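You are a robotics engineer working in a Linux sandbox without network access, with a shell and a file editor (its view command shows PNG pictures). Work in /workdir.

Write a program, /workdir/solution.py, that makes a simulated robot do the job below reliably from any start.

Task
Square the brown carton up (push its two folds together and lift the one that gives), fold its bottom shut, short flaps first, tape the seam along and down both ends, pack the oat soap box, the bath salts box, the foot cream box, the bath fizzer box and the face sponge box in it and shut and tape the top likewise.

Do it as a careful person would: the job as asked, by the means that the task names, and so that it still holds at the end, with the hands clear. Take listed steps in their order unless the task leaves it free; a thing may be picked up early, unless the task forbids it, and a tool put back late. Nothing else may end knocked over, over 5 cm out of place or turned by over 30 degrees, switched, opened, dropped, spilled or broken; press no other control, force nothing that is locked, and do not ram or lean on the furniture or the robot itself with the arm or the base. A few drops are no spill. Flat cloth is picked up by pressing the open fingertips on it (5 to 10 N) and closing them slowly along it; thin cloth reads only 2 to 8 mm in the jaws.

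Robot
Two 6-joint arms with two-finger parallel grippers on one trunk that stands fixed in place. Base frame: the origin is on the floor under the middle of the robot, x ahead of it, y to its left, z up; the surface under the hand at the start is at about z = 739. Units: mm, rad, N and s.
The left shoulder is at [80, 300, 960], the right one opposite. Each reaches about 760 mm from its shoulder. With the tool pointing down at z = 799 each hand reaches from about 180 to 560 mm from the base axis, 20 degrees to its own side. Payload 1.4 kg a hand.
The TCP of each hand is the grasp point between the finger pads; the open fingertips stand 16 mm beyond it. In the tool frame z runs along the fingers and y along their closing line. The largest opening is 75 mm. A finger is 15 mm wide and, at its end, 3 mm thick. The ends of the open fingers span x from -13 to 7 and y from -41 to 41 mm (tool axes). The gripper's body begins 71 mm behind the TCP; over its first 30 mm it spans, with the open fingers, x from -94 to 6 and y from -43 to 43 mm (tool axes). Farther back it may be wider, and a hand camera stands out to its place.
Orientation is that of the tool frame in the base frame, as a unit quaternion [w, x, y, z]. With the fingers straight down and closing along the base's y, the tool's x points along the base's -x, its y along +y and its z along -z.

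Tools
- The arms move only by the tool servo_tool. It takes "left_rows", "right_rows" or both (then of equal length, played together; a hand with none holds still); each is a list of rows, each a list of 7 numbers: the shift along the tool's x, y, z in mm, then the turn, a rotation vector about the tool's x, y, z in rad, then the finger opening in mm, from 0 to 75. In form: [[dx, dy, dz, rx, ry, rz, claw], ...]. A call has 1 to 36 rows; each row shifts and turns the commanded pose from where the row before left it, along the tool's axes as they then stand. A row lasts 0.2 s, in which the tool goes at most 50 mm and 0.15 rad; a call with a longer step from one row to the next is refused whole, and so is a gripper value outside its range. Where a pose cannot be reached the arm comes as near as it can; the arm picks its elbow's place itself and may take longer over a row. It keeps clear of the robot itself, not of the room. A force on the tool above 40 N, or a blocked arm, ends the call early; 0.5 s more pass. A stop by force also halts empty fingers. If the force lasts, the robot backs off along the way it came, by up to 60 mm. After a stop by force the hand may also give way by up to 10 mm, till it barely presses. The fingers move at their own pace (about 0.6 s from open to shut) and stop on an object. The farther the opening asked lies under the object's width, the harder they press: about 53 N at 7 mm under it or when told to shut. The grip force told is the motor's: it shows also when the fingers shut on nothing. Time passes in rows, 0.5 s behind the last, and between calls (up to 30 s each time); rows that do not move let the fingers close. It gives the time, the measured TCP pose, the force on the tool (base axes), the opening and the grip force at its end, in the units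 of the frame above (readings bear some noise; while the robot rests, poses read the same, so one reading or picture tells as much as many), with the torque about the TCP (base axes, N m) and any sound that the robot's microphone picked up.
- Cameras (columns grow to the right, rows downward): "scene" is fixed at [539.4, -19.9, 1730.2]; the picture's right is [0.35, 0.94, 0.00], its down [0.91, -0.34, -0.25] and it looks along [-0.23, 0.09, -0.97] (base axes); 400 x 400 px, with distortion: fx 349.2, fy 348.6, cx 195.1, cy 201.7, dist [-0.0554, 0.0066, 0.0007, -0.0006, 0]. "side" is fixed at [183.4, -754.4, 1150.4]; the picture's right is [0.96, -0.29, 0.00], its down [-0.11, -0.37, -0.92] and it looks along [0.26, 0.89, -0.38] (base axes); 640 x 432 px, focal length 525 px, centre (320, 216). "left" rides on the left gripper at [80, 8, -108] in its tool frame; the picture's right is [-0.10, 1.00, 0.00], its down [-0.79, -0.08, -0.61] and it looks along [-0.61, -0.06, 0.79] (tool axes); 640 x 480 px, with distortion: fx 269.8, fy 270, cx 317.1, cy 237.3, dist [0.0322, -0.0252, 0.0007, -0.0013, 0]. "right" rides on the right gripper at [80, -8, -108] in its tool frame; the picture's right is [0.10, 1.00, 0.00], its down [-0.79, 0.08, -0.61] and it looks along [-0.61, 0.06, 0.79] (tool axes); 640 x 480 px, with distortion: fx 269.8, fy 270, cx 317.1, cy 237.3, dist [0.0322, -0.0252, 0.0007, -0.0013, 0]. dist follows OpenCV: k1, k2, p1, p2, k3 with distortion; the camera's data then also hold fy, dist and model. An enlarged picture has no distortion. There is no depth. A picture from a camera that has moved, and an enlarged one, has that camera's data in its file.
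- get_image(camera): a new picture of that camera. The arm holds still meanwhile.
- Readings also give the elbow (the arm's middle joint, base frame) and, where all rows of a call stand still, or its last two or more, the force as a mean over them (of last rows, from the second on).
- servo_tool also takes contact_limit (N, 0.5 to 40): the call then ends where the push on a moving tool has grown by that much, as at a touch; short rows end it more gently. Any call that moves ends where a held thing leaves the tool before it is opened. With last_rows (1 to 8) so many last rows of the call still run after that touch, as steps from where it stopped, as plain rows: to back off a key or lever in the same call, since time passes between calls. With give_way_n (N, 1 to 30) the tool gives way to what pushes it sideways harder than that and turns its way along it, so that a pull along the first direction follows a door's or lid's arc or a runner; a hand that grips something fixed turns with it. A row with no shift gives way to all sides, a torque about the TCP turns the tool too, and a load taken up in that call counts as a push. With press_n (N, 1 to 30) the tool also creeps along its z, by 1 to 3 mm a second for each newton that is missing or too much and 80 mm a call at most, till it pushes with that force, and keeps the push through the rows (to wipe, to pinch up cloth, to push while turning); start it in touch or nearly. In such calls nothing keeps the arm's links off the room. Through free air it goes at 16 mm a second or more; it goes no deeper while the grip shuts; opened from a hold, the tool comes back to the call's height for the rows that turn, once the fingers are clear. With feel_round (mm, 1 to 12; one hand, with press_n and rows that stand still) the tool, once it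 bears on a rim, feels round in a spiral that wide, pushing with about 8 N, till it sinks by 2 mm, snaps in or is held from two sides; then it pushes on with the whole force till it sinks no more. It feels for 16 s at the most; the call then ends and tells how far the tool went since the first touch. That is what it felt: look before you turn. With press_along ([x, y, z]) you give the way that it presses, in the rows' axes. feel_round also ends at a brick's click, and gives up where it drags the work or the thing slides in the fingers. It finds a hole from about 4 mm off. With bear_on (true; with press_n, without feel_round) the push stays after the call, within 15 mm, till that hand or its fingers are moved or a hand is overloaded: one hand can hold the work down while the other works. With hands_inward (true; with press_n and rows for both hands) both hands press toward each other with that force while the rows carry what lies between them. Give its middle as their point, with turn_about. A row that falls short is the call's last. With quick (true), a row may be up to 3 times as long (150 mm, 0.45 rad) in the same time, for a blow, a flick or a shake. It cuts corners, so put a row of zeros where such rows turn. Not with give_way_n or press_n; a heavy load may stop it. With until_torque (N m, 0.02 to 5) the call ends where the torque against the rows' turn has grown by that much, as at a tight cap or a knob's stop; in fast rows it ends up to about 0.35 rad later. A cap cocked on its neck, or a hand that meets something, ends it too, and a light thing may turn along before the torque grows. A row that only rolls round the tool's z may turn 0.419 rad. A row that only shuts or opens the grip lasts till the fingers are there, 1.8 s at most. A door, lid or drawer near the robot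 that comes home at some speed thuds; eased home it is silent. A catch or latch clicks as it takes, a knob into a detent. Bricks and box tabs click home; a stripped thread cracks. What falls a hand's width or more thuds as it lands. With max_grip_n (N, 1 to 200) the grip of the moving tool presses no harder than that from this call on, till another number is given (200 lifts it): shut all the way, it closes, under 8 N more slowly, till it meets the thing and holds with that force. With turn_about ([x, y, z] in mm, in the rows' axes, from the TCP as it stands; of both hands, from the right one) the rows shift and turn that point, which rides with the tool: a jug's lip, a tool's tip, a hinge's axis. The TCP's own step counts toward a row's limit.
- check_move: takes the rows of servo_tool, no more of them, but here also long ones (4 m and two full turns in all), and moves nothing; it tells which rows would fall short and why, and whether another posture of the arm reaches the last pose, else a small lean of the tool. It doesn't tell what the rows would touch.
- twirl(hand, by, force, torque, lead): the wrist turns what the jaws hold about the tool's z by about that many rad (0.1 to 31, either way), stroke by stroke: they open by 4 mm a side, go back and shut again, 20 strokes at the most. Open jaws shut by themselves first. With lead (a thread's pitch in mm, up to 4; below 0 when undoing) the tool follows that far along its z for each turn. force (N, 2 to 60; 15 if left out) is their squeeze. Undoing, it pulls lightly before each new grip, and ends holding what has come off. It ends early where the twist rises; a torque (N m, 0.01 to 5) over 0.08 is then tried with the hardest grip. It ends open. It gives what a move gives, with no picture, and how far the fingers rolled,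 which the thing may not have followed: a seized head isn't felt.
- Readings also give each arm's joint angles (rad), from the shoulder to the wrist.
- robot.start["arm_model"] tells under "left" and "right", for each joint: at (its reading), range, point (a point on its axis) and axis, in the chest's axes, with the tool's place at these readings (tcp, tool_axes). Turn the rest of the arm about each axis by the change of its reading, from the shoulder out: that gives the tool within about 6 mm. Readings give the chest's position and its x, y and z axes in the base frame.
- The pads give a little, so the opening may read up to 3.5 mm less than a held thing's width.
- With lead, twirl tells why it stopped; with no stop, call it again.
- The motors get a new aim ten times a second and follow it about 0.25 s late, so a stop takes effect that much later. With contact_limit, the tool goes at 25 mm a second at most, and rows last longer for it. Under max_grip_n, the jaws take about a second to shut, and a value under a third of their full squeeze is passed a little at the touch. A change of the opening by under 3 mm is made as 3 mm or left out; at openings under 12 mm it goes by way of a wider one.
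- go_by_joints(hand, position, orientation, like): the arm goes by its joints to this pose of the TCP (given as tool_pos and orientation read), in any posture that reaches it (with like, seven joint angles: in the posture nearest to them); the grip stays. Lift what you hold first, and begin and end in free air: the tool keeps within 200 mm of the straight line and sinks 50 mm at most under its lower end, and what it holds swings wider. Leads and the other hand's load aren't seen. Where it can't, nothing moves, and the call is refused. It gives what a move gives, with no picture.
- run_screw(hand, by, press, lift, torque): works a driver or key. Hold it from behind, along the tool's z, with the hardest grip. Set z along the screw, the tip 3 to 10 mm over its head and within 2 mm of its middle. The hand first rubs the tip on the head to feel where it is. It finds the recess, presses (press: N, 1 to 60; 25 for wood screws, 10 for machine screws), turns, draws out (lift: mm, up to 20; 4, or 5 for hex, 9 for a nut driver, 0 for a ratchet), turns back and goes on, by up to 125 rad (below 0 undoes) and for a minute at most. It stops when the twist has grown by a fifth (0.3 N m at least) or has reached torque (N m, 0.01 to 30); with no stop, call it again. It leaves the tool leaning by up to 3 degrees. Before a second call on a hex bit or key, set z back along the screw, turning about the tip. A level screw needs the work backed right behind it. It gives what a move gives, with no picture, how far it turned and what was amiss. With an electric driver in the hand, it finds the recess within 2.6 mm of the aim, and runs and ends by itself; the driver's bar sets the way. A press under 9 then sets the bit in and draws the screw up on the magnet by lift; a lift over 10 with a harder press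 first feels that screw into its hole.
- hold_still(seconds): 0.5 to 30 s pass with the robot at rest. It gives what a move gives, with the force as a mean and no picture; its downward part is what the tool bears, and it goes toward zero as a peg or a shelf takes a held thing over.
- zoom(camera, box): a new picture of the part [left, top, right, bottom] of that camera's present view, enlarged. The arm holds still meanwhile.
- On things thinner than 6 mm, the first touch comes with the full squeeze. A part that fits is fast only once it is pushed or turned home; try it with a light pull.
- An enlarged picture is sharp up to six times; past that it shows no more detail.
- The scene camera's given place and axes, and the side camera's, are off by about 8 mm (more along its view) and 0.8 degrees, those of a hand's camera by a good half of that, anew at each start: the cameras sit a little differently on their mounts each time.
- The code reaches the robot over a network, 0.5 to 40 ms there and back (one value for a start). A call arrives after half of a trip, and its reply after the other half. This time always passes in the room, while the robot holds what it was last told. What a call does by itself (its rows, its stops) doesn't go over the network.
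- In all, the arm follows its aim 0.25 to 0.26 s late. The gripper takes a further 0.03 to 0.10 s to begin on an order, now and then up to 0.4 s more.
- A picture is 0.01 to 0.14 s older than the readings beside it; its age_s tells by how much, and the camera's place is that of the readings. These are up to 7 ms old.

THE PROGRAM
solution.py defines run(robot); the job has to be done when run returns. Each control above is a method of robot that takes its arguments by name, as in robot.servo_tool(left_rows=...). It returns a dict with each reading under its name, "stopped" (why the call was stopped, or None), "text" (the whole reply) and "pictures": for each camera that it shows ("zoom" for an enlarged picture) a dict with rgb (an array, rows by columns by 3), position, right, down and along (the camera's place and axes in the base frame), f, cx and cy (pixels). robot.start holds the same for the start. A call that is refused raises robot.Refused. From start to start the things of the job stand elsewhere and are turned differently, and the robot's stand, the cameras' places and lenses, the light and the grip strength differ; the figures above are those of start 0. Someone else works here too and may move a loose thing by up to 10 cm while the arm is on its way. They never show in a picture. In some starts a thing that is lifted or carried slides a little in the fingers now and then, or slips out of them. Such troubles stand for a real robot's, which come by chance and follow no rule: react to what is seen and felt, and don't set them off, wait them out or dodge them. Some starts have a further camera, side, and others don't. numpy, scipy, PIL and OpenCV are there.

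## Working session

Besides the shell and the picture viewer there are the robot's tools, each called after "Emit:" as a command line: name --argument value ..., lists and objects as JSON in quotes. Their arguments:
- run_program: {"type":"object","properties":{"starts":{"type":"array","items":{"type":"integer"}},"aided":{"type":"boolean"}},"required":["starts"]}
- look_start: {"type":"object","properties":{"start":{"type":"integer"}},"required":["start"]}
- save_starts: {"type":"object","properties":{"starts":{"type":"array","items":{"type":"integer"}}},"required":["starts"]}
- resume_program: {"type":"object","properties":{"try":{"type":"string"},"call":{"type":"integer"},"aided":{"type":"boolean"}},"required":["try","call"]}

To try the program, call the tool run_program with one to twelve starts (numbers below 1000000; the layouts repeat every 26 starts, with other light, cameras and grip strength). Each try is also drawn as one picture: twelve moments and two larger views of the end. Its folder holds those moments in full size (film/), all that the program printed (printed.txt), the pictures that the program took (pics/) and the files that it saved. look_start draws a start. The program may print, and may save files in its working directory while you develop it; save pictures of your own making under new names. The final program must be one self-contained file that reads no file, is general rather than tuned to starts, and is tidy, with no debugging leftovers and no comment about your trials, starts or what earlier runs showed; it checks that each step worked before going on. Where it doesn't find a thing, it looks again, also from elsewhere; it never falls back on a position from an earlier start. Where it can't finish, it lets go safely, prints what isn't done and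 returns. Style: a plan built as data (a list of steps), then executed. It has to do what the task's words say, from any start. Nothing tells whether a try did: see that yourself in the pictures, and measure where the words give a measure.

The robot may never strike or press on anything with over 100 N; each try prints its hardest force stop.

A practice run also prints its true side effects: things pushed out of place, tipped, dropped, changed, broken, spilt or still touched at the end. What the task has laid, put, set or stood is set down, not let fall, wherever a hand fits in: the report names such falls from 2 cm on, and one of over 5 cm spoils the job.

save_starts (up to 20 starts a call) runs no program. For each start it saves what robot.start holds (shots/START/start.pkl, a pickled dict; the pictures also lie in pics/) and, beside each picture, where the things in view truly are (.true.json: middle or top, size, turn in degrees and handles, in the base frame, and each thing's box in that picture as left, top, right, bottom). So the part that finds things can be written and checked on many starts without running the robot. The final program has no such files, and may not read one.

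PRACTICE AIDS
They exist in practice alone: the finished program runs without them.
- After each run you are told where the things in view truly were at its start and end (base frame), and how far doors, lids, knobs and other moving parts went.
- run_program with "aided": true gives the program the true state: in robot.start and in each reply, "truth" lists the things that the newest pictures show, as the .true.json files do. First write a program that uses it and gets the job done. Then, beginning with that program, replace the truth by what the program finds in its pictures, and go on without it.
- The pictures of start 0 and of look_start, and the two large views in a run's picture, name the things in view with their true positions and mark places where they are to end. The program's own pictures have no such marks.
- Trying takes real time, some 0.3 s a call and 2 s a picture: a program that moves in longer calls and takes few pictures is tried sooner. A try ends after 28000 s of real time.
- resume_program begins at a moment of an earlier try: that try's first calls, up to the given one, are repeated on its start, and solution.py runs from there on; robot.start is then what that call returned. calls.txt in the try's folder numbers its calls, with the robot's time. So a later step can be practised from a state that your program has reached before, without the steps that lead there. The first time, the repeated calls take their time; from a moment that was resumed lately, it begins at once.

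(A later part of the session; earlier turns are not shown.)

View /workdir/v/a.png

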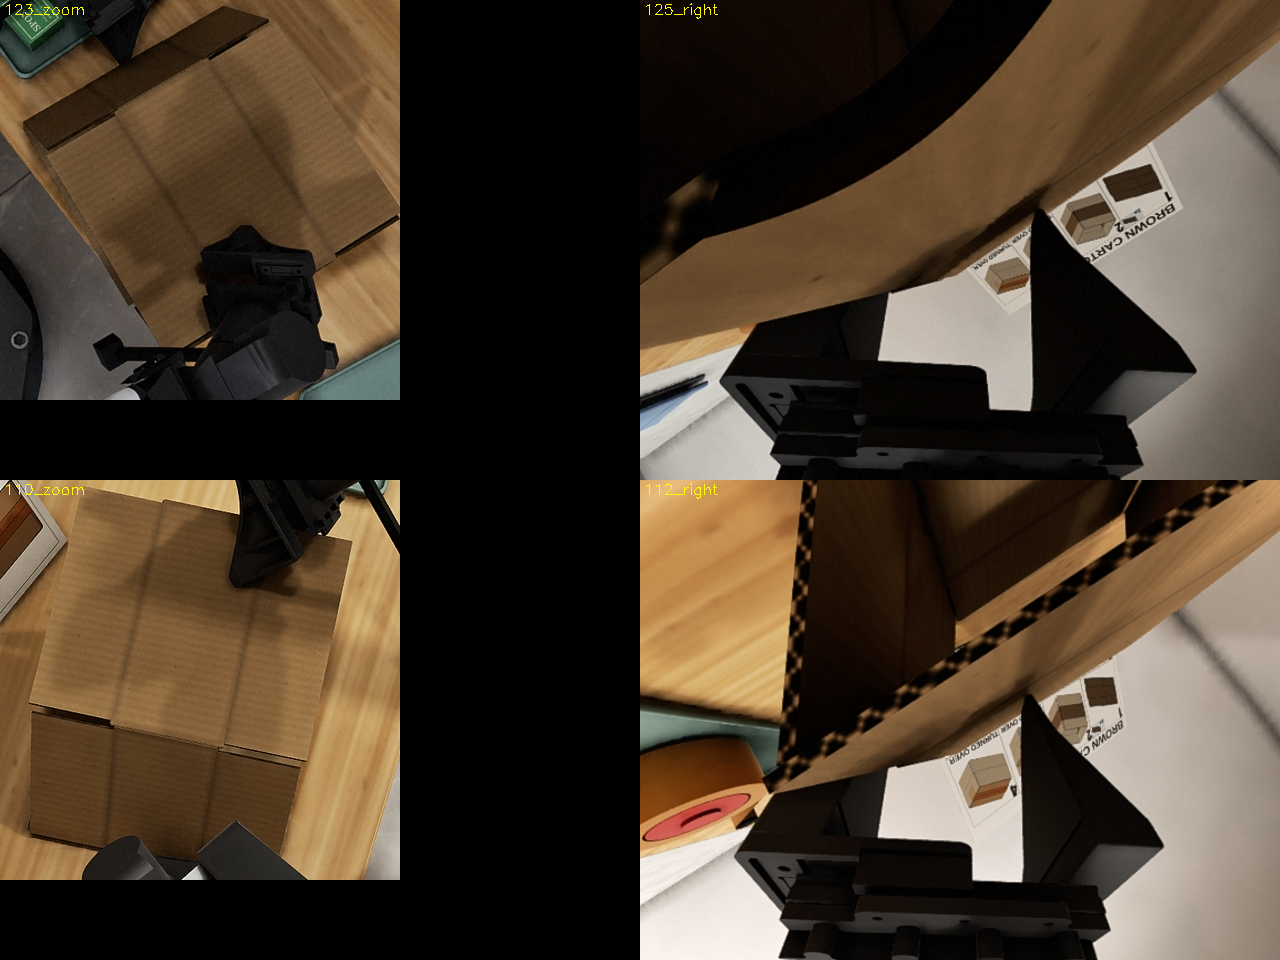

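```bash
cd /workdir && cat src/e_paths.py
```

```text
from d_find import *

# ---------------------------------------------------------------- paths of the hands
# Each function gives {hand: [aims]}; the first aim of a path is clear of the work.


def tip_aim(frame, point, R, grip=0, force=ZERO, near=()):
    """An aim for the fingertips, with place, axes and force given in a frame."""
    return Aim(frame @ tip_at(vec(*point), R), grip, frame.R @ force, near)


def leaning(hand, point, lean):
    """Tool axes that point down and lean away from the hand's shoulder."""
    return turn(UP, heading(point - SHOULDER * (1, SIDE[hand], 1))) @ turn(EY, -lean) @ DOWN


def sliding(body, course, hand, point, out, force, lean, tilt, roll):
    """One of two fingertips that lead a body through some poses; it bears on a point of a face.

    The fingers are tilted toward that face, and rolled from where their flat side would meet it.
    """
    def aim(at, gap, lift, push):
        normal, R = at.R @ out, leaning(hand, at @ point, lean)
        if tilt:
            R = axes(-normal, np.cross(normal, R[:, 2])) @ turn(EX, tilt - 90)
        near = [body._replace(pose=at @ course[0].inverse() @ body.pose)]
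        return Aim(tip_at(at @ point + gap * normal + lift * UP, R @ turn(UP, roll)), 0, -push * normal, near)

    first = [aim(course[0], *step) for step in ((30, 50, 0), (12, 0, 0), (5, 0, 0), (0, 0, 2))]
    last = [aim(course[-1], *step) for step in ((12, 0, 0), (30, 50, 0))]
    return {hand: first + [aim(at, 0, 0, force) for at in course] + last}


def squaring(carton, trays, hand, along, lean, ahead, crease=9):
    """Down beside both folds, into them, up with the right one, and on till the carton is square.

    While it is flat, one right fingertip stands on the table and the other is as high as the crease;
    once it has opened, the right fingers straddle the fold and open with it. The left ones slide up
    to their fold nearly upright, as a leaning tip would dig in, and then lean away from the rising wall.
    """
    table, start = carton.flat @ Pose((8 * carton.is_flat - 75, along, -7)), 90 - carton.skew
    first, down = (19, -4 * UP) if carton.is_flat else (5, ZERO)

    def aim(s, point, force=ZERO, angle=0):
        slant = np.interp(angle, (35, 70), (10, lean)) if s > 0 else -lean
        R = axes(vec(sin(slant), ahead + angle / 400, -cos(slant)), -EY)
        opened = max(angle, start) - min(start, 50)
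        wide = crease / sin(lean) - 4 if carton.is_flat else min(66, 34 + 0.8 * opened)
        grip = round(wide) * (s < 0)
        beside = vec(cos(lean), 0, -sin(lean)) if carton.is_flat else vec(-cos(lean), 0, 0.2 - sin(lean))
        return tip_aim(table, point + grip / 2 * beside, R, grip, force, trays)

    def corner(angle):
        return vec(112 + 150 * cos(angle), 0, 4 + 150 * sin(angle))

    def squeeze(angle):
        return np.interp(angle, (30, 50, 70, 90), (first, 8, 5.5, 4.5)) * unit(corner(angle) + (110, 0, -4))

    fold, other, push = vec(-113, 0, 2), corner(start) + (1, 0, -2), squeeze(start)
    angles = np.maximum((10, 22, 35, 50, 70, 90), start)
    if hand == "left":
        return [aim(1, fold + (-20, 0, 70)), aim(1, fold - 17 * EX, -3 * UP), aim(1, fold, vec(5, 0, -2)),
                aim(1, fold, push * EX - 3 * UP), *(aim(1, fold, squeeze(a) * EX - 2 * UP, a) for a in angles)]
    return [aim(-1, other + (12, 0, 70)), aim(-1, other - down + vec(16, 0, 4) * (not carton.is_flat), down),
            aim(-1, other - down, down - 2 * unit(push)), aim(-1, other - down, down - push),
            *(aim(-1, corner(a), -squeeze(a), a) for a in angles)]


def overbending(flat, square):
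    """Press the raised corner on, far past square, so that the creases set."""
    def aim(angle, down, left, lift=0):
        shift = flat.R @ (150 * cos(angle), 0, 150 * sin(angle) - 150 + lift)
        return Aim(square + shift, None, -flat.R @ (left, 0, down))

    return {"right": [aim(92, 15, 3), aim(105, 14, 2), aim(120, 10, 2), aim(136, 9, 2.5, 5),
                      *(aim(angle, 0, 0, 8) for angle in (135, 120, 105, 90)), aim(80, 0, 0, 60)]}


def flap_grasp(hinge, bend, swing, flip, off):
    """The tool pose that holds a flap by its faces, or is off it; its hinge runs along x, with y into the carton."""
    z = turn(EY, swing) @ -UP
    return hinge @ Pose(ZERO, turn(EX, -bend)) @ Pose((62 + off) * UP, axes(z, flip * np.cross(z, EY))).back(off / 3)


def standing(carton, last, hand, swing, flip):
    """Take the upper long flap of the lying carton, tip it up, carry it by that flap and set it down."""
    first, foot = carton.pose, carton.foot

    def aim(pose, bend, grip, weight=0, off=0):
        return Aim(flap_grasp(pose @ Pose((0, -77, 51)), bend, swing, flip, off), grip, weight * UP)

    def tipped(angle):
        return first @ Pose((0, 79, -foot), turn(EX, angle)) @ Pose((0, -79, foot))

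    before = aim(first + -15 * UP, -22, 70)._replace(near=Carton(first + -15 * UP, (0, 0, 0, -22)).panels()[4:8])
    path = [Aim(before.pose + first.R @ (0, -17, 42), 70), before]
    if last:
        path += [aim(first, -22, 20), aim(tipped(10), -12, 12), aim(tipped(16), -6, 0, 1), aim(tipped(22), 0, 0, 1)]
        for t in (0.25, 0.5, 0.75, 1):
            pose = tipped(22).toward(last, t)
            lowest = pose.p[2] - np.abs(pose.R[2]) @ (114, 79, foot)
            path.append(aim(pose + (last.p[2] - foot + 32 - lowest) * UP, 0, 0, 1.5))
        path += [aim(last, 0, 0), aim(last, 0, 40, off=40)]
    return {hand: path}


def creasing(carton, k, hand, swing, flip, along):
    """Pinch a flap and turn it in, which breaks its crease with no push on the carton."""
    hinge = carton.pose @ level(0, 0, 0, 90 * k) @ level((112, 77)[k % 2], along, (47, 51)[k % 2], 90)
    near, start = [panel for other, panel in enumerate(carton.panels()[4:8]) if other != k], carton.flaps[k]

    def aim(bend, grip, off=0):
        return Aim(flap_grasp(hinge, bend, swing, flip, off), grip, ZERO, near)

    return {hand: [aim(start, 50, 34), aim(start, 50), aim(start, 0), aim(25, 0), aim(48, 0), aim(28, 0),
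                   aim(28, 40), aim(28, 40, 34)]}


def short_folding(carton, hand, ahead, twist):
    """The fingertips press a creased short flap far in."""
    s, path = SIDE[hand], []
    near = [Block(pose, half + 3 * EX) for pose, half in Carton(carton.pose).panels()[5:8:2]]
    for angle in np.maximum((10, 35, 60, 80, 100, 120, 140), carton.flaps[1 - s] - 15):
        z = np.tan(np.radians([-s * 36, -np.interp(angle, (30, 100), (ahead, 0)), -45]))
        out, normal = vec(-s * sin(angle), 0, cos(angle)), vec(s * cos(angle), 0, sin(angle))
        path.append(tip_aim(carton.top, vec(110 * s, 0, -4) + 55 * out + 6 * normal, turn(UP, twist) @ axes(z, s * EX),
                            0, -min(6, 3 * len(path)) * normal, near))
    return {hand: [Aim(path[0].pose.back(35), 0), *path]}


def ridge(R):
    """The edge of the shut fingers that faces -x: its angle from upright, and its run in y for each mm of that slope."""
    corners = np.array([(x, y, -87) for x in (-78, 6) for y in (-18, 18)]) @ R.T
    return max((heading((z, -x)), y / math.hypot(x, z)) for x, y, z in corners)


ROOFS = [(R, *ridge(R)) for R in TURNS if R[2, 2] > -0.6 and 56 < ridge(R)[0] < 68 and abs(ridge(R)[1]) < 1.5]


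def long_folding(carton, side, along, hand, roof):
    """Fold one long flap in under the sloping side of the fingers, which keep clear of the other."""
    R, slope, run = roof
    hinge = carton.top @ level(along, 77 * side, 0, 90 * side)
    other = carton.top @ Pose((0, -77 * side, 0), turn(EX, -side * carton.flaps[2 + side])) @ Pose(37 * UP)
    near = [Block(other, vec(110, 2, 38)), Block(carton.pose, vec(114, 79, 47))]

    def aim(angle, force):
        out, face = vec(-sin(angle), 0, cos(angle)), max(angle, slope)
        point, normal = 45 * out, vec(cos(face), 0, sin(face))
        if angle < slope:
            point = 75 * out + np.interp(angle, (0, 55), (20, 30)) * vec(sin(slope), 0, -cos(slope))
        return tip_aim(hinge, point + 5 * normal - 22 * run * EY, R, 0, -force * unit(normal + 0.7 * UP),
                       near if angle < 80 else near[:1])

    start = max(18, carton.flaps[2 - side] - 4)
    path = [aim(*step) for step in ((start, 0), (40, 4), (55, 5), (70, 8), (88, 13), (60, 0))]
    return {hand: [Aim(path[0].pose + 60 * UP, 0), *path, Aim(path[-1].pose + hinge.R @ (25, 0, 70), 0)]}


def holding(carton, lean):
    """One open finger on each long flap presses both shut."""
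    top, middle = carton.top, np.clip(37.5 * (sin(carton.flaps[3]) - sin(carton.flaps[1])), -6, 6)
    R = axes(vec(-sin(lean), 0, -cos(lean)), EX)
    course = ((1, 100, 75, 0), (1, 66, 75, 0), (1, 45, 75, 3), (0.5, 25, 65, 8), (0, 4, 50, 17))
    return {"left": [tip_aim(top, (55, share * middle, z), R, grip, -force * UP)
                     for share, z, grip, force in course]}


def steadying(top, R, along):
    """The left fingertips press on the far edge of the shut carton, beside the gun's way."""
    near = [Block(top @ Pose(-51 * UP), vec(114, 79, 52))]
    course = (((along, -105, 50), 0), ((along, -56, 20), 0), ((along, -56, 5), 15))
    return {"left": [tip_aim(top, point, R, 0, -force * UP, near) for point, force in course]}


GUN_BALLS = np.array([(0, 0, z, 13) for z in (-18, 0, 18)] + [(-12, 22, z, 10) for z in (-18, 18)]
                     + [(HUB[0] + 29 * cos(a), HUB[1] + 29 * sin(a), 0, 28) for a in range(0, 360, 45)]
                     + [(-45, 12, 0, 26)] + [(x, HANDLE[1], 0, 17) for x in range(-170, -290, -28)], float)


def gun_blocks(gun):
    return {"tape gun": Block(gun @ Pose((-75, 51, 0)), vec(87, 64, 29)),
            "handle": Block(gun @ Pose(HANDLE), vec(63, 11, 16))}


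def gun_grasp(lean, flip):
    return Pose((-202 - 9 * flip, HANDLE[1], 0), axes(vec(sin(lean), 0, -cos(lean)), -flip * EX))


TAPING_GRASP = gun_grasp(8, -1)


Stroke = namedtuple("Stroke", "first last normal")
Stroke.__doc__ = "A run of the roller's middle between two (x, z, lean of the gun) over a face of the carton."
STRIP = [Stroke((-126, -48, 5), (-126, -6, 5), -EX), Stroke((-102, 15, 5), (-10, 15, 5), UP),
         Stroke((-18, 15, 5), (103, 15, 56), UP), Stroke((126, -12, 56), (126, -48, 56), EX)]
READY, TEAR = vec(-156, -54, 5), vec(150, 45, 56)


def gun_aim(top, place, grasp=TAPING_GRASP, force=ZERO):
    x, z, lean = place
    gun = Pose((x, 0, z), axes(EY, vec(-sin(lean), 0, -cos(lean))))
    return Aim(top @ gun @ grasp, 0, top.R @ force)


Slot = namedtuple("Slot", "side under gap depth squeeze")
Slot.__doc__ = """Where a box goes: toward which long wall, and on which other box; how far over that
it is let go, how far down its sides the fingers reach, and the grip (N) that holds it unharmed."""
SLOTS = {"bath salts box": Slot(-1, None, 10, 26, 28), "oat soap box": Slot(1, None, 12, 21, 24),
         "foot cream box": Slot(0, None, 14, 16, 17), "face sponge box": Slot(-1, "bath salts box", 7, 19, 16),
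         "bath fizzer box": Slot(1, "oat soap box", 7, 24, 22)}
FLOOR, BRIM = -45, 126
PACKER = "left"


def facings(half):
    """The turns of the tool over a box in which the jaws span it."""
    return [yaw for yaw in (0, 180, 90, 270) if half[0 if yaw % 180 else 1] < 30]


def gift_grasp(half, slot, facing, tilt, cant=0, twist=0):
    """The tool pose on a box, tilted about the jaws' line, which may be canted and twisted."""
    R = turn(UP, twist) @ turn(EX, cant) @ turn(EY, tilt) @ axes(-UP, EX)
    along, depth = (-1.4 * tilt, slot.depth) if abs(tilt) < 10 and not cant else ((8 + abs(twist) / 3) * sin(tilt), half[2] + 1)
    return level(0, 0, 0, facing) @ tip_at(vec(along, 0, half[2] - depth), R)


def squared(grasp):
    """A grasp after the shutting jaws have turned the thing square to them."""
    line = grasp.R[:, 1]
    return Pose(ZERO, Rotation.from_rotvec(np.cross(line, np.round(0.7 * line))).as_matrix()) @ grasp


def load(name, half, grasp):
    """The load that the tape gun is, or a box of this half size."""
    thing = grasp.inverse()
    if name in GIFTS:
        corners = thing @ np.array(list(itertools.product(*zip(8 - half, half - 8))))
        return Load((name,), grasp, np.column_stack([corners, np.full(8, 10)]), 1, thing.p, TIP)
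    balls = np.column_stack([thing @ GUN_BALLS[:, :3], GUN_BALLS[:, 3]])
    return Load((name, "handle"), grasp, balls, 4.6, thing @ (-125, 45, -3), thing.p)


def entering(carton, pose, hang, entry):
    """Down to a tool pose in the carton, with the fingers' thick roots midway between the flaps' edges.

    Over the flaps the tool leans outward by entry.
    """
    near = [Block(at, half + (2, 3, 0)) for at, half in carton.panels()[:8]]

    def aim(z, inward, lean):
        at = carton.pose @ (pose + (z - pose.p[2]) * UP)
        at = Pose(at.p, leaning(PACKER, at.p, lean) @ leaning(PACKER, at.p, 0).T @ at.R)
        aside = (1 - inward) * pose.back(62).p[1] - (carton.pose.inverse() @ at).back(62).p[1]
        return Aim(at + aside * carton.pose.R[:, 1], 0, ZERO, near)

    return {PACKER: [aim(BRIM + hang + 22, 0.8, entry), aim(BRIM - 15, 0.8, 0.5 * entry),
                     aim(BRIM - 64, 0.8, 0.1 * entry), aim(pose.p[2] + 28, 0, 0), aim(pose.p[2], 0, 0)]}


def placing(carton, half, slot, base, lean, tilt, yaw, entry):
    box = Pose((0, slot.side * (24 + 1.15 * lean), FLOOR + base + slot.gap + half[2]),
               turn(EX, slot.side * lean) @ turn(UP, yaw))
    return entering(carton, box @ gift_grasp(half, slot, 0, tilt), 2 * half[2] + half[0] * sin(entry), entry)


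def spreading(carton, across, yaw, entry):
    """The shut fingers go down between the two outer boxes."""
    return entering(carton, tip_at(vec(0, across, FLOOR + 23), turn(UP, yaw) @ DOWN), 20, entry)
```

```bash
cd /workdir && cat src/g_job.py | head -420
```

```text
from f_bench import *

# ---------------------------------------------------------------- the ways to do each thing

SWINGS = sorted(range(-72, 73, 12), key=abs)
INWARD = [R for R in TURNS if R[1, 2] > 0.45 and R[2, 2] < -0.4]
SLANTS = sorted(itertools.product(range(-60, 61, 15), (0, 10, -10, 20, -20), (0, 12, -12, 24, -24)),
                key=lambda slant: np.abs(slant) @ (1, 4, 3))
# A fingertip holds on an upright wall with its flat side, but not with its end.
BEARINGS = [(lean, tilt, roll + flip) for tilt, roll in ((36, 0), (31, 33), (31, -33), (25, 50), (25, -50))
            for lean in (25, 45, 5, 65) for flip in (0, 180)]
# Dragging fingertips bend and roll by this much before the flat carton follows.
BACKLASH = 9
GUN_GRASPS = [gun_grasp(lean, flip) for lean in (0, 15, 30, 42, 52) for flip in (1, -1)]
GUN = load("tape gun", None, TAPING_GRASP)


def slidings(course, point, out, force):
    """The ways for each hand to lead the carton through some states."""
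    body, poses = course[0].bounds(), [carton.pose for carton in course]
    return [Ways(functools.partial(sliding, body, poses, h, point + s * out * (body.half + 3), s * out, force), BEARINGS)
            for h, s in SIDE.items()]


def draggings(course, point, out, force):
    """The ways for each hand to drag the flat carton by its upper face."""
    body, poses = course[0].bounds(), [carton.pose for carton in course]
    return [ways(functools.partial(sliding, body, poses, h, point + s * out, -EY, force),
                 (10, 25, 40), [0], (0, 75, -75)) for h, s in SIDE.items()]


def squarings(carton, trays):
    """The ways for each hand alone, and for both at the same place along their folds."""
    @functools.cache
    def outline(hand, *option):
        return {hand: [aim for k, aim in enumerate(squaring(carton, trays, hand, *option)) if k in (0, 1, 3, 6, 9)]}

    left, right = (ways(functools.partial(outline, h), (0, -20, 20), (42, 36, 30), (0.2, 0, 0.4, 0.6)) for h in SIDE)
    return [left, right, together(left, right, lambda a, b: a[0] == b[0])]


def reachings(carton):
    return ways(lambda hand, swing: standing(carton, None, hand, swing, 1 if swing > 0 else -1), SIDE, SWINGS)


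def creasings(carton, *flaps):
    """The ways to crease each of some flaps, if it still needs that."""
    return [ways(functools.partial(creasing, carton, k), SIDE, SWINGS, (1, -1), (0, 22, -22, 44, -44))
            for k in flaps if carton.flaps[k] < 14]


def short_foldings(carton):
    """The ways to crease each flap, and to press them with each hand alone and with both together."""
    one = functools.cache(functools.partial(short_folding, carton))
    left, right = (ways(functools.partial(one, h), (15, 30, 0, 40), (0, 15 * s, 30 * s)) for h, s in SIDE.items())
    return [left, right, *creasings(carton, 0, 2), together(left, right)]


def long_foldings(carton, side):
    return ways(functools.partial(long_folding, carton, side), (0, 45, -45, 80, -80), SIDE, ROOFS)


def holdings(carton):
    right = [gun_aim(carton.top, place) for place in (READY, *STRIP[1][:2])]
    return ways(lambda lean: {"right": right, "left": holding(carton, lean)["left"][::2]}, (35, 25, 45), load=GUN)


def steadyings(carton):
    """The gun's way over the far half of the seam, and the ways for the left hand beside it."""
    right = [gun_aim(carton.top, place) for place in (*STRIP[2][:2], *STRIP[3][:2], TEAR)]

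    def both(R, along):
        left = steadying(carton.top, R, along)["left"]
        return {"right": right, "left": left[:1] * 2 + left[2:] * 3}
    return [ways(lambda: {"right": right}, load=GUN), ways(both, INWARD, (50, 90), load=GUN)]


def tapings(carton):
    alone, steadied = steadyings(carton)
    return [alone, holdings(carton), steadied]


def closings(carton):
    half_shut = carton.bent(1, 45)
    return [*tapings(carton), long_foldings(carton, 1), long_foldings(half_shut, -1),
            *creasings(carton, 1), *creasings(half_shut, 3)]


def rolled(carton):
    """The carton as it rolls a quarter turn over its far foot edge."""
    bounds = carton.bounds()
    corner = np.sign((np.cross(UP, carton.pose.R[:, 0]) + UP) @ carton.pose.R) * (0, 1, 1)
    edge = bounds.pose @ Pose(-corner * bounds.half)
    return [carton._replace(pose=edge @ Pose(ZERO, turn(EX, a)) @ edge.inverse() @ carton.pose)
            for a in range(0, 91, 15)]


def rollings(carton):
    """The fingertips lift it by points low on the near side, between which it swings."""
    R, course = carton.pose.R, rolled(carton)
    return slidings(course, np.cross(UP, R[:, 0]) @ R * (0, 48, 36) - 14 * UP @ R, EX, 8)


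def placings(carton):
    return [ways(functools.partial(placing, carton, GIFTS[name] / 2, slot, 35 * bool(slot.under)),
                 (12, 5, 0), (0, -8), (0, 180), (20, 0)) for name, slot in SLOTS.items()]


# ---------------------------------------------------------------- the job

class Job(Bench):
    """The steps. Each does what is still missing of its goal, and raises Failed if it falls short."""

    fold_height, aside = 9, 0

    def approach(self, paths):
        """Bring the hands to the first aims of their paths, and an idle one out of the way."""
        rig = self.rig
        for h in SIDE:
            if h not in paths and not rig.arms[h].load.weight:
                rig.park(h)
        for h, path in paths.items():
            if h == "left" and "right" in paths and rig.gaps(h, rig.arms[h].solve(path[0].pose)[0], 0, rig.blocks) < 30:
                rig.park("right")
            rig.travel(h, path[0])

    def follow(self, paths, first=1, last=None, **options):
        self.rig.move({h: path[first:last] for h, path in paths.items()}, **options)

    def let_go(self):
        """Bring the hands clear, and put what they hold back where it lay."""
        self.rig.withdraw()
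        for h, arm in self.rig.arms.items():
            if arm.load.weight:
                self.set_down(h, self.place(arm.load.names[0]))
        self.rig.park()

    # ------------------------------------------------------------ moving things

    def carry(self, both, options, states):
        """Lead the carton between two fingertips; on the way it may come to be in any of some states."""
        paths = {h: way.make(*option)[h] for h, way, option in zip(SIDE, both, options)}
        self.approach(paths)
        self.guesses += states
        self.chosen = options
        self.rig.lead({h: path[1:-2] for h, path in paths.items()}, 12)
        self.note("lags", option=self.rig.lags[3 - len(paths["left"]):])  # DEV
        self.follow(paths, -2, speed=12)

    def leading(self, carton, last, least):
        """The ease of sliding the carton to a pose, and the ways and options of two fingertips that do it."""
        leadings = draggings if carton.is_flat else slidings
        if carton.is_flat:
            last = carton.pose.toward(last, 1 + BACKLASH / max(BACKLASH, apart(carton.pose, last)))
            force, grips = 5, [(vec(x, -3, along), (140 - x) * EX) for x in (25, 65) for along in (0, 35, -35)]
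        else:
            force, z = (6 + len(self.packed) / 2, 10) if carton.below else (2 + carton.flaps[0] / 22, -22)
            grips = [(vec(0, along, z), s * EX) for along in (0, 35, -35) for s in (1, -1)]
            if abs(carton.pose.R[2, 2]) > 0.9:
                grips += [(vec(along, 0, z), s * EY) for along in (0, 60, -60) for s in (1, -1)]
        rough, fine = carton.course(last, 4), carton.course(last, 1 + int(apart(carton.pose, last) / 25))
        rooms = [self.room(state.bounds(), overhang=55) for state in rough]
        room = min(rooms[1:]) - min(0, rooms[0] + 5)
        best = least, None
        for point, out in grips:
            ease, options = min(0.32, 0.2 + room / 60) - norm(point) / 600, []
            for way in leadings(rough, point, out, force):
                if ease > best[0] and (rough[2].pose.R @ out)[1] > 0:
                    rated, option, _ = self.rate(way, ["table"], enough=0.28, least=best[0])
                    ease, options = min(ease, rated), [*options, option]
            if options and ease > best[0]:
                best = ease, (leadings(fine + fine[-1:], point, out, force), options)
        return best

    def slide(self, goal):
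        """Slide the carton to a goal, or to a stage from where another grip leads on."""
        carton, last = self.carton, goal
        best, grip = self.leading(carton, goal, 0)
        for out, swing in itertools.product((0, 45, 90), (0.5, 0.3, 0.7, 0, 1)):
            if best > 0.17:
                break
            stage = Pose((carton.pose.p + goal.p) / 2 + out * EX, carton.pose.toward(goal, swing).R)
            ease, first = self.leading(carton, stage, best)
            if first:
                ease = min(ease, self.leading(carton._replace(pose=stage), goal, best or 0.01)[0])
            if ease > best:
                best, grip, last = ease, first, stage
        if not grip:
            raise Failed("the arms have no room for moving the carton")
        self.note("slide", ease=best, option=(last, grip[0][0].make.args[3], grip[1]))  # DEV
        self.carry(*grip, [carton.at(state.pose) for state in carton.course(last, 2)[:0:-1]])
        self.expect(carton.at(last))
        self.see_carton()

    def bring(self, needs, *space):
        """Move the carton to where the hands can do what is needed."""
        for slides in range(5):
            goal = self.station(self.carton, needs, *space)
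            if apart(goal.pose, self.carton.pose) < 1 + 8 * slides:
                return
            self.slide(goal.pose)

    def pickings(self, name, pose, hand, grasp):
        """Down to a thing, with the fingers open round it."""
        blocks = self.rig.blocks
        wide = min(75, 20 + 2 * np.abs(grasp.R[:, 1]) @ blocks[name].half) if name in GIFTS else 60
        way = UP - 0.5 * (pose @ grasp).R[:, 2] * (1, 1, 0)
        near = [Block(block.pose + -6 * UP * other.endswith("tray"), block.half)
                for other, block in blocks.items() if other not in (name, "handle")]
        return {hand: [Aim(pose @ grasp + up * way, round(wide), ZERO, near) for up in (70, 32, 0)]}

    def take(self, name, hand, grasp):
        """Go down to a thing while it is seen to lie still, grip it and lift it."""
        rig, still = self.rig, 0
        for _ in range(9):
            before, half = self.place(name), rig.blocks[name].half
            over, *down = self.pickings(name, before, hand, grasp)[hand]
            if rig.ease({hand: [over, *down]}, (*rig.blocks, "other arm")) < -0.2:
                raise Failed("the %s has been moved out of the hand's reach" % name)
            if apart(over.pose, rig.arms[hand].aim.pose) > 30 + 20 * still:
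                self.approach({hand: [over]})
            if still > (name in GIFTS):
                break
            if still:
                rig.move({hand: down[0]}, 12)
            rig.wait(0.5)
            seen = self.see(name, [self.eyes.look(hand)])
            turns = range(0, 360, 90 if half[0] == half[1] else 180) if name in GIFTS else [0]
            self.mark(name, min((seen @ level(0, 0, 0, yaw) for yaw in turns), key=lambda pose: apart(pose, before)))
            still = still + 1 if norm(seen.p - before.p) < 4 + 2 * still else 0
        lag = rig.steer(hand, down, 12)
        rig.grip(hand, 0, SLOTS[name].squeeze if name in GIFTS else 200)
        self.note("grip", option=(lag, rig.width(hand), rig.reading[hand + "_grasp_force"]))  # DEV
        rig.arms[hand].load = load(name, half, squared(grasp))
        thickness = 2 * half[np.abs(grasp.R[:, 1]).argmax()] if name in GIFTS else 22
        if (not -5 < rig.width(hand) - thickness < 3 + apart(grasp, squared(grasp)) / 3
                or self.see_load(hand, *(grasp.inverse().p, 2) * (name in GIFTS)) > 14):
            self.release(hand, over.grip)
            raise Failed("the fingers have missed the " + name)
        is_free = rig.gaps(hand, rig.arms[hand].solve(over.pose)[0], 0, rig.blocks) > 5
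        rig.move({hand: Aim((over if is_free else down[0]).pose, 0)}, 15)

    def release(self, hand, opening):
        self.rig.arms[hand].load = NO_LOAD
        self.rig.grip(hand, opening, 16)
        self.rig.grip(hand, opening)

    def set_down(self, hand, pose):
        rig, arm = self.rig, self.rig.arms[hand]
        name = arm.load.names[0]
        self.approach({hand: [Aim(pose @ arm.load.grasp + 60 * UP, 0)]})
        self.see_load(hand)
        over, _, low = self.pickings(name, pose, hand, arm.load.grasp)[hand]
        rig.move({hand: Aim(low.pose + 12 * UP, 0)}, 15)
        arm.load = NO_LOAD
        self.mark(name, pose)
        try:
            rig.move({hand: Aim(low.pose, 0)}, 4, rest=1)
        finally:
            self.release(hand, low.grip)
        rig.move({hand: over})
        self.see(name, [self.eyes.look(hand)])

    def relay(self, name, hand, grasps, places, later):
        """Move a thing to one of some places, where the hand that needs it can take it in a later grasp."""
        def rate(pose, grasps, least=-1, by=hand):
            takings = ways(functools.partial(self.pickings, name, pose, by), grasps)
            return self.rate(takings, self.rig.blocks, enough=EASY, least=least)[0]

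        eases = np.minimum([rate(self.place(name), [grasp]) for grasp in grasps], 0.1)
        likely = [k for k in np.argsort(-eases, kind="stable")[:4 if name in GIFTS else 10] if eases[k] >= -0.15]
        best, choice = -0.2, None
        for place in places:
            then = rate(place, later, best, PACKER if name in GIFTS else "right")
            for k in likely if then > best else ():
                ease = min(then, rate(place, [squared(grasps[k])], best), EASY) + eases[k] - max(eases)
                if ease > best:
                    best, choice = ease, (grasps[k], place)
            if best >= 0.2:
                break
        if not choice:
            raise Failed("the arm has no room for moving the " + name)
        self.note("relay", ease=best, option=(max(eases), choice[1], choice[0].R))  # DEV
        self.take(name, hand, choice[0])
        self.set_down(hand, choice[1])

    # ------------------------------------------------------------ squaring

    def reach_folds(self):
        """Bring the fingertips down beside both folds; gives their paths."""
        carton, trays = self.carton, self.trays()
        options, _ = self.choose("squaring", squarings(carton, trays)[2], ["table"], 0.2, -0.4)
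        paths = {h: squaring(carton, trays, h, *option, self.fold_height) for h, option in zip(SIDE, options)}
        self.approach(paths)
        self.guesses = [lying(carton.flat, angle) for angle in (34, 0, 22, 50, 70, 90)]
        self.follow(paths, 1, 2, speed=10, rest=2)
        return paths

    def span(self):
        return norm(self.rig.pose("right") @ TIP - self.rig.pose("left") @ TIP)

    def pry(self, paths):
        """Push the left fold against the right hand, which lifts the other fold till it gives."""
        rig = self.rig
        lags = {h: rig.lag(h, path[1]) for h, path in paths.items()}
        if lags["right"][2] < -7:
            pose, half = rig.blocks["tape tray"]
            rig.blocks["tape tray"] = Block(pose, half + (5, 5, 0))
            raise Failed("the right fingers do not get down to the table")
        for h in SIDE:
            paths[h] = shifted(paths[h], -lags["right"] * (1, 1, 0) - lags[h] * UP)

        def go(*stages, wider=0, share=1):
            aims = {h: [Aim(path[k].pose, path[k].grip and path[k].grip + wider, share * path[k].force) for k in stages]
                    for h, path in paths.items()}
            rig.move(aims, 8, rest=1)
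            return self.span()

        for wider in (0, 3.5, -3.5):
            if go(2, wider=wider) < 360 or (shut := go(3, wider=wider)) < 340:
                self.note("slipped", option=(wider, rig.width("right")), snap=None)  # DEV
                self.fold_height -= 0.7
                raise Failed("a fingertip has slipped over its fold")
            self.note("shut", option=(*lags.values(), shut, rig.width("right")), snap=None)  # DEV
            if go(4, 5, 6, wider=wider) < shut - 8:
                go(7, 8, 9, wider=wider)
                go(8, 7, wider=wider, share=0.3)
                go(6, wider=wider, share=0)
                return
            go(3, wider=wider)
        raise Failed("the carton's folds do not give")

    def unfold(self):
        if self.carton.is_flat:
            self.bring(lambda carton: [*squarings(carton, self.trays())[:2], reachings(lying(carton.flat, 90))],
                       lambda carton: [carton, lying(carton.flat, 98)])
            self.pry(self.reach_folds())
            self.expect(*self.guesses)
            self.rig.withdraw()
            self.see_carton()
        if self.carton.is_flat:
            raise Failed("the carton has fallen flat again")

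    def square(self):
        rig, flat = self.rig, self.carton.flat
        self.follow(self.reach_folds(), 2, speed=10)
        self.note("square", snap=None)  # DEV
        onward = overbending(flat, rig.pose("right"))
        self.follow(onward, 0, 1, speed=6, rest=1)
        self.note("span", option=norm(rig.pose("right") @ TIP - rig.pose("left") @ TIP), snap=None)  # DEV
        if self.span() > 265:
            raise Failed("the carton has not come square between the hands")
        self.expect(*self.guesses[::-1])
        rig.shift("left", flat.R @ (-20, 0, 20))
        rig.shift("left", flat.R @ (-10, 0, 50))
        rig.park("left")
        self.follow(onward, 1, 4, speed=10)
        self.note("over", snap=None)  # DEV
        rig.wait(10)
        self.follow(onward, 4, speed=12)
        self.see_carton()
        if not -20 < self.carton.skew < 7:
            raise Failed("the carton does not stay square")

    def stand(self, needs=short_foldings):
        """Stand the lying carton at a place where the hands can do what is needed next."""
        if self.carton.is_upright:
            return
        if self.rate(reachings(self.carton), enough=0)[0] < 0:
            self.bring(lambda carton: [reachings(carton)])
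        first = self.carton

        def standings(last):
            return ways(functools.partial(standing, first, last.pose), SIDE, SWINGS, (1, -1))

        upright = first._replace(pose=level(*first.pose.p[:2], self.height + first.foot, heading(first.pose.R[:, 0])))
        last = self.station(upright, lambda carton: [*needs(carton), standings(carton)])
        (hand, *_), paths = self.choose("standing the carton up", standings(last))
        self.approach(paths)
        self.guesses += [last, upright]
        try:
            self.follow(paths, 1, 5, speed=15, rest=2)
            self.follow(paths, 5, -2, speed=18)
            self.note("hangs", snap=last.pose.p)  # DEV
            self.follow(paths, -2, -1, speed=8, rest=1)
        finally:
            self.rig.grip(hand, 40)
        self.follow(paths, -1)
        self.expect(last, first)
        self.see_carton()
        if not self.carton.is_upright:
            raise Failed("the carton does not stand")

    # ------------------------------------------------------------ folding

    def crease(self, k):
        for way in creasings(self.carton, k):
            (hand, *_), paths = self.choose("creasing a flap", way)
            self.approach(paths)
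            try:
                self.follow(paths, 1, 3, speed=14, rest=3)
                self.follow(paths, 3, 5, speed=12, rest=10)
                self.note("creased", snap=None)  # DEV
                self.follow(paths, 5, 6, speed=12)
            finally:
                self.rig.grip(hand, 40)
            self.follow(paths, 6, speed=14)
            self.expect(self.carton.bent(k, 25))
            self.see_carton()
        if creasings(self.carton, k):
            raise Failed("a flap has not been creased")

    def fold_short(self):
        self.bring(short_foldings)
        self.crease(0)
        self.crease(2)
        self.bring(short_foldings)
        _, paths = self.choose("the short flaps", short_foldings(self.carton)[-1])
        self.approach(paths)
        self.follow(paths, speed=10)
```

```bash
cd /workdir && sed -n 420,900p src/g_job.py
```

```text
        self.follow(paths, speed=10)
        self.note("in", snap=None)  # DEV
        self.rig.wait(15)
        self.rig.move({h: [Aim(aim.pose, 0) for aim in path[-2:2:-1]] for h, path in paths.items()}, 15)
        self.expect(self.carton._replace(flaps=(90, 0, 90, 0)))
        self.rig.move({h: Aim(arm.aim.pose + 60 * UP, 0) for h, arm in self.rig.arms.items()})
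        self.see_carton()
        if min(self.carton.flaps[::2]) < 81:
            raise Failed("a short flap does not stay down")

    def fold_long(self):
        self.bring(closings)
        for k in (1, 3):
            self.crease(k)
            if self.carton.flaps[k] < 34:
                _, paths = self.choose("a long flap", long_foldings(self.carton, 2 - k))
                self.approach(paths)
                self.follow(paths, 1, -2, speed=10, rest=1)
                self.note("long", snap=None)  # DEV
                self.follow(paths, -2, -1, speed=10)
                self.rig.wait(10)
                self.follow(paths, -1, speed=14)
                self.expect(self.carton.bent(k, 45))
                self.see_carton()
            if self.carton.flaps[k] < 34:
                raise Failed("a long flap has not been folded")

    def turn_over(self):
        if not self.carton.below:
            self.expect(Carton(self.carton.pose @ Pose(ZERO, turn(EX, 180)), below=90, skew=-self.carton.skew))
        while not self.carton.is_upright and self.carton.pose.R[2, 1] > -0.9:
            self.bring(lambda carton: [*rollings(carton), reachings(rolled(carton)[-1])], lambda carton: rolled(carton)[::6])
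            first, last = rolled(self.carton)[::6]
            both, further = rollings(first), rolled(last)[-1]
            self.carry(both, [self.choose("turning the carton over", way)[0] for way in both], [last, further])
            self.expect(last, first, further)
            self.see_carton()
            if abs(self.carton.pose.R[2, 2] - first.pose.R[2, 2]) < 0.5:
                raise Failed("the carton has not rolled over")
        self.stand(lambda carton: [*placings(carton), *short_foldings(carton)])

    # ------------------------------------------------------------ taping

    def turn_gun(self):
        """Lay the gun crosswise, unless the wrist can already take it the right way round."""
        def has_room(gun):
            (head, handle), own = gun_blocks(gun).values(), ("tape gun", "handle", "tape tray")
            return min(self.room(head, own), self.room(handle, own, 200)) > 22

        as_it_lies = ways(lambda: self.pickings("tape gun", self.gun, "right", TAPING_GRASP))
        if self.rate(as_it_lies, self.rig.blocks)[0] < -0.12:
            guns = (foot @ Pose(-part) for part in (HEEL, HUB * (1, 1, 0))
                    for foot in self.spots("tape gun", vec(27, 24, 29), self.gun @ (part - 25 * EY)))
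            self.relay("tape gun", "right", GUN_GRASPS, filter(has_room, guns), [TAPING_GRASP])

    def return_gun(self):
        homes = [self.gun_home @ level(*HUB, yaw) @ Pose(-HUB - back * EX) for back in (0, 15) for yaw in (0, 8, -8)]
        self.relay("tape gun", "right", GUN_GRASPS, homes, GUN_GRASPS)
        if apart(self.gun @ Pose(HUB), self.gun_home @ Pose(HUB)) > 50:
            raise Failed("the tape gun is not at its place")

    def hold(self):
        """Press the long flaps shut with the left hand."""
        paths = holding(self.carton, *self.choose("holding the flaps", holdings(self.carton), enough=EASY)[0])
        self.approach(paths)
        self.follow(paths, speed=10, rest=2)
        self.note("held", snap=None)  # DEV
        if self.rig.lag("left", paths["left"][-1])[2] < -14:
            raise Failed("the long flaps do not shut")

    def roll(self, stroke):
        """Press the roller on and run it along a stroke; tells whether tape was heard to come off."""
        rig, top, normal = self.rig, self.carton.top @ Pose(self.aside * EY), stroke.normal
        first, last, off = vec(*stroke.first), vec(*stroke.last), vec(normal[0], normal[2], 0)
        press, trim, heard = 5.5 + 1.5 * normal[2], ZERO, len(rig.sounds)
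        legs = np.linspace(first, last, 2 + int(norm((last - first)[:2]) / 22 + 0.5))
        self.see_load("right")
        grasp = rig.arms["right"].load.grasp
        o = []  # DEV
        for place, force in ((first + (24, 10, 0) * off, 0), (first, 1), *((leg, press) for leg in legs),
                             (last + 2 * off, 0), (last + 12 * off, 0)):
            aim = gun_aim(top, place, grasp, -force * normal)
            n = len(rig.sounds)  # DEV
            rig.move({"right": aim._replace(pose=aim.pose + top.R @ trim)}, 7, rest=1)
            lag = rig.lag("right", aim) @ top.R
            trim = np.clip(trim + 0.7 * (lag - normal * (lag @ normal) * (force > 0)), -20, 20)
            o.append("%d,%d,%d" % tuple(((place[0], 0, place[1]) - lag).round()) + "".join(w[0].upper() for w in rig.sounds[n:]))  # DEV
        self.note("roll", option=o[2:])  # DEV
        return rig.sounds[heard:].count("rip") >= len(legs) - 2

    def lay_strip(self, stroke):
        for self.aside in self.aside + vec(0, -16, 16):
            if self.roll(stroke):
                return
        raise Failed("the tape does not stick")

    def tape(self):
        self.bring(tapings)
        rig, top = self.rig, self.carton.top

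        def gun_at(place):
            return gun_aim(top, place, rig.arms["right"].load.grasp)

        steady = steadying(top, *self.choose("steadying the carton", steadyings(self.carton)[1])[0])
        self.turn_gun()
        self.take("tape gun", "right", TAPING_GRASP)
        self.hold()
        self.aside = 0
        self.guesses = [self.carton._replace(flaps=(90, angle) * 2) for angle in (90, 45)]
        rig.travel("right", gun_at(READY))
        self.lay_strip(STRIP[0])
        rig.move({"right": gun_at((-134, 42, 5))}, 10)
        self.lay_strip(STRIP[1])
        rig.shift("left", 60 * UP, speed=12)
        rig.travel("left", steady["left"][0])
        self.lay_strip(STRIP[2])
        rig.move({"right": gun_at((150, 24, 56))}, 10)
        self.follow(steady, speed=10, rest=1)
        self.lay_strip(STRIP[3])
        heard = len(rig.sounds)
        for lift in (0, 25, 50):
            if "snap" not in rig.sounds[heard:]:
                rig.move({"right": gun_at(TEAR + lift * EY)}, 15)
        self.note("cut", option=rig.sounds[heard:], snap=None)  # DEV
        rig.move({"left": steady["left"][1::-1]}, 12)
        self.set_down("right", self.gun)
        views = self.eyes.watch(self.carton.pose.p)
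        self.see_carton(views)
        bare = bare_spots(views, self.carton)
        self.note("tape", option=100 * bare_spots.contrasts)  # DEV
        if bare:
            raise Failed("the tape is missing in %d places" % bare)
        self.expect(self.carton._replace(flaps=(90,) * 4))

    # ------------------------------------------------------------ packing

    def make_ready(self):
        """Move the open carton to where the packing hand reaches into it."""
        self.bring(placings)

    def packings(self, name):
        box, hand, slot, base = self.rig.blocks[name], PACKER, SLOTS[name], self.base(name)

        def whole(lean, tilt, facing, yaw, entry):
            half = np.abs(turn(UP, facing) @ box.half)
            picked = self.pickings(name, box.pose, hand, gift_grasp(box.half, slot, facing, tilt))
            return {hand: picked[hand][::2] + placing(self.carton, half, slot, base, lean, tilt, yaw, entry)[hand]}
        return ways(whole, (12, 5, 0), (0, -8), facings(box.half), (0, 180), (20, 0))

    def fetch(self, name):
        """Set a box that is hard to reach down where the packing hand can take it from above."""
        pose, half = self.rig.blocks[name]
        hand, wish = (PACKER, vec(400, 260, 0)) if pose.p[1] > -40 else (OTHER[PACKER], vec(420, 40, 0))
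        grasps = [gift_grasp(half, SLOTS[name], facing, *slant) for slant in SLANTS for facing in facings(half)]
        self.relay(name, hand, grasps, self.spots(name, half, wish), grasps[:len(facings(half))])

    @contextlib.contextmanager
    def reaching_in(self, path):
        """Go to the start of a path into the carton and, whatever happens on it, come back the same way."""
        self.approach({PACKER: path})
        try:
            yield
        finally:
            passed = [aim for aim in path[:0:-1] if aim.pose.p[2] > self.rig.pose(PACKER).p[2]]
            self.rig.move({PACKER: [Aim(aim.pose) for aim in passed + path[:1]]}, 20)

    def pack(self, name):
        rig, hand = self.rig, PACKER
        if self.rate(self.packings(name), rig.blocks, enough=0.05)[0] < 0.05:
            self.fetch(name)
        (_, tilt, facing, *_), paths = self.choose("packing the " + name, self.packings(name), rig.blocks, 0.12)
        over, _, *path = paths[hand]
        grasp = gift_grasp(rig.blocks[name].half, SLOTS[name], facing, tilt)
        self.take(name, hand, grasp)
        with self.reaching_in(path):
            self.see_load(hand)
            slid = path[-1].pose.R @ (rig.arms[hand].load.centre - grasp.inverse().p)
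            rig.steer(hand, shifted(path[:-2], -slid), 14)
            for across in (0, 6, -6):
                down = shifted(path[-2:], across * self.carton.pose.R[:, 1] - slid)
                lag = rig.steer(hand, [down[0], *down], 14, 30)
                self.note("low", option=lag)  # DEV
                if lag[2] > -9:
                    break
            else:
                raise Failed("the %s does not go in" % name)
            self.release(hand, over.grip - 13)
            rig.move({hand: [Aim(aim.pose) for aim in path[-2:0:-1]]}, 14)
            half = np.abs(turn(UP, facing) @ rig.blocks[name].half).round(1)
            place = vec(0, 32 * SLOTS[name].side, FLOOR + self.base(name) + half[2])
            self.see_packed(name, Block(Pose(place), half), [self.eyes.look(hand)])
            self.note("placed", inside=1)  # DEV

    def spread(self):
        """Open the fingers between the two outer boxes, which slides them to the walls."""
        rig, hand = self.rig, PACKER
        across = np.mean([box.pose.p[1] for box in self.packed.values()])
        _, paths = self.choose("the gap in the carton", ways(functools.partial(spreading, self.carton, across),
                                                             (0, 180), (20, 0)))
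        path, middle = paths[hand], self.carton.pose.R @ (0, -1 - across, 0)
        with self.reaching_in(path):
            rig.steer(hand, path[1:], 14)
            rig.move({hand: [Aim(path[-1].pose + t * middle, 39 * t) for t in (0.35, 0.55, 0.75, 0.88, 1)]}, rest=3)
            rig.move({hand: [Aim(aim.pose + middle, 20) for aim in path[:0:-1]]}, 14)
            views = [self.eyes.look(hand)]
            for name, (pose, half) in self.packed.items():
                self.see_packed(name, Block(Pose((pose.p[0], 44 * SLOTS[name].side, pose.p[2])), half), views)
            self.note("spread", inside=1)  # DEV
        if np.ptp([box.pose.p[1] for box in self.packed.values()]) < 93:
            raise Failed("the gap between the boxes is too narrow")

    # ------------------------------------------------------------ carrying the plan out

    def recover(self, step):
        """After a failure, bring the hands clear and see how things stand."""
        self.let_go()
        if self.carton:
            self.see_carton()
            for name in step.things:
                if name in GIFTS:
                    self.see_lost(name)
                else:
                    self.see_gun()

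    def attempt(self, step):
        self.rig.doubted, self.chosen = (), []
        for tries in range(6):
            try:
                if tries:
                    self.recover(step)
                if not self.packed.keys() & step.things:
                    step.action(self, *GIFTS.keys() & step.things)
                return True
            except Failed as trouble:
                print("%s: %s" % (step.goal, trouble))
                self.rig.doubted += tuple(map(str, self.chosen))
                self.note("failed", failed=1)  # DEV
        return False


Step = namedtuple("Step", "goal action things", defaults=((),))


def shutting(end):
    return [Step("fold the short %s flaps in" % end, Job.fold_short),
            Step("fold the long %s flaps over them" % end, Job.fold_long),
            Step("tape the %s seam along and down both ends" % end, Job.tape, ["tape gun"])]


def packing(*names):
    return [Step("pack the " + name, Job.pack, [name]) for name in names]


PLAN = [Step("find the things on the table", Job.survey),
        Step("push the carton's folds together and lift the one that gives", Job.unfold),
        Step("square the carton up", Job.square),
        Step("stand it with its bottom up", Job.stand),
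        *shutting("bottom"),
        Step("turn the carton over", Job.turn_over),
        Step("bring it within reach", Job.make_ready),
        *packing("bath salts box", "oat soap box"),
        Step("make room between them", Job.spread),
        *packing("foot cream box", "face sponge box", "bath fizzer box"),
        *shutting("top"),
        Step("put the tape gun back", Job.return_gun, ["tape gun"])]


def run(robot):
    job = Job(robot)
    for k, step in enumerate(PLAN):
        if not job.attempt(step):
            print("Not done: " + "; ".join(step.goal for step in PLAN[k:]))
            break
    job.attempt(Step("bring the hands clear", Job.let_go))
```

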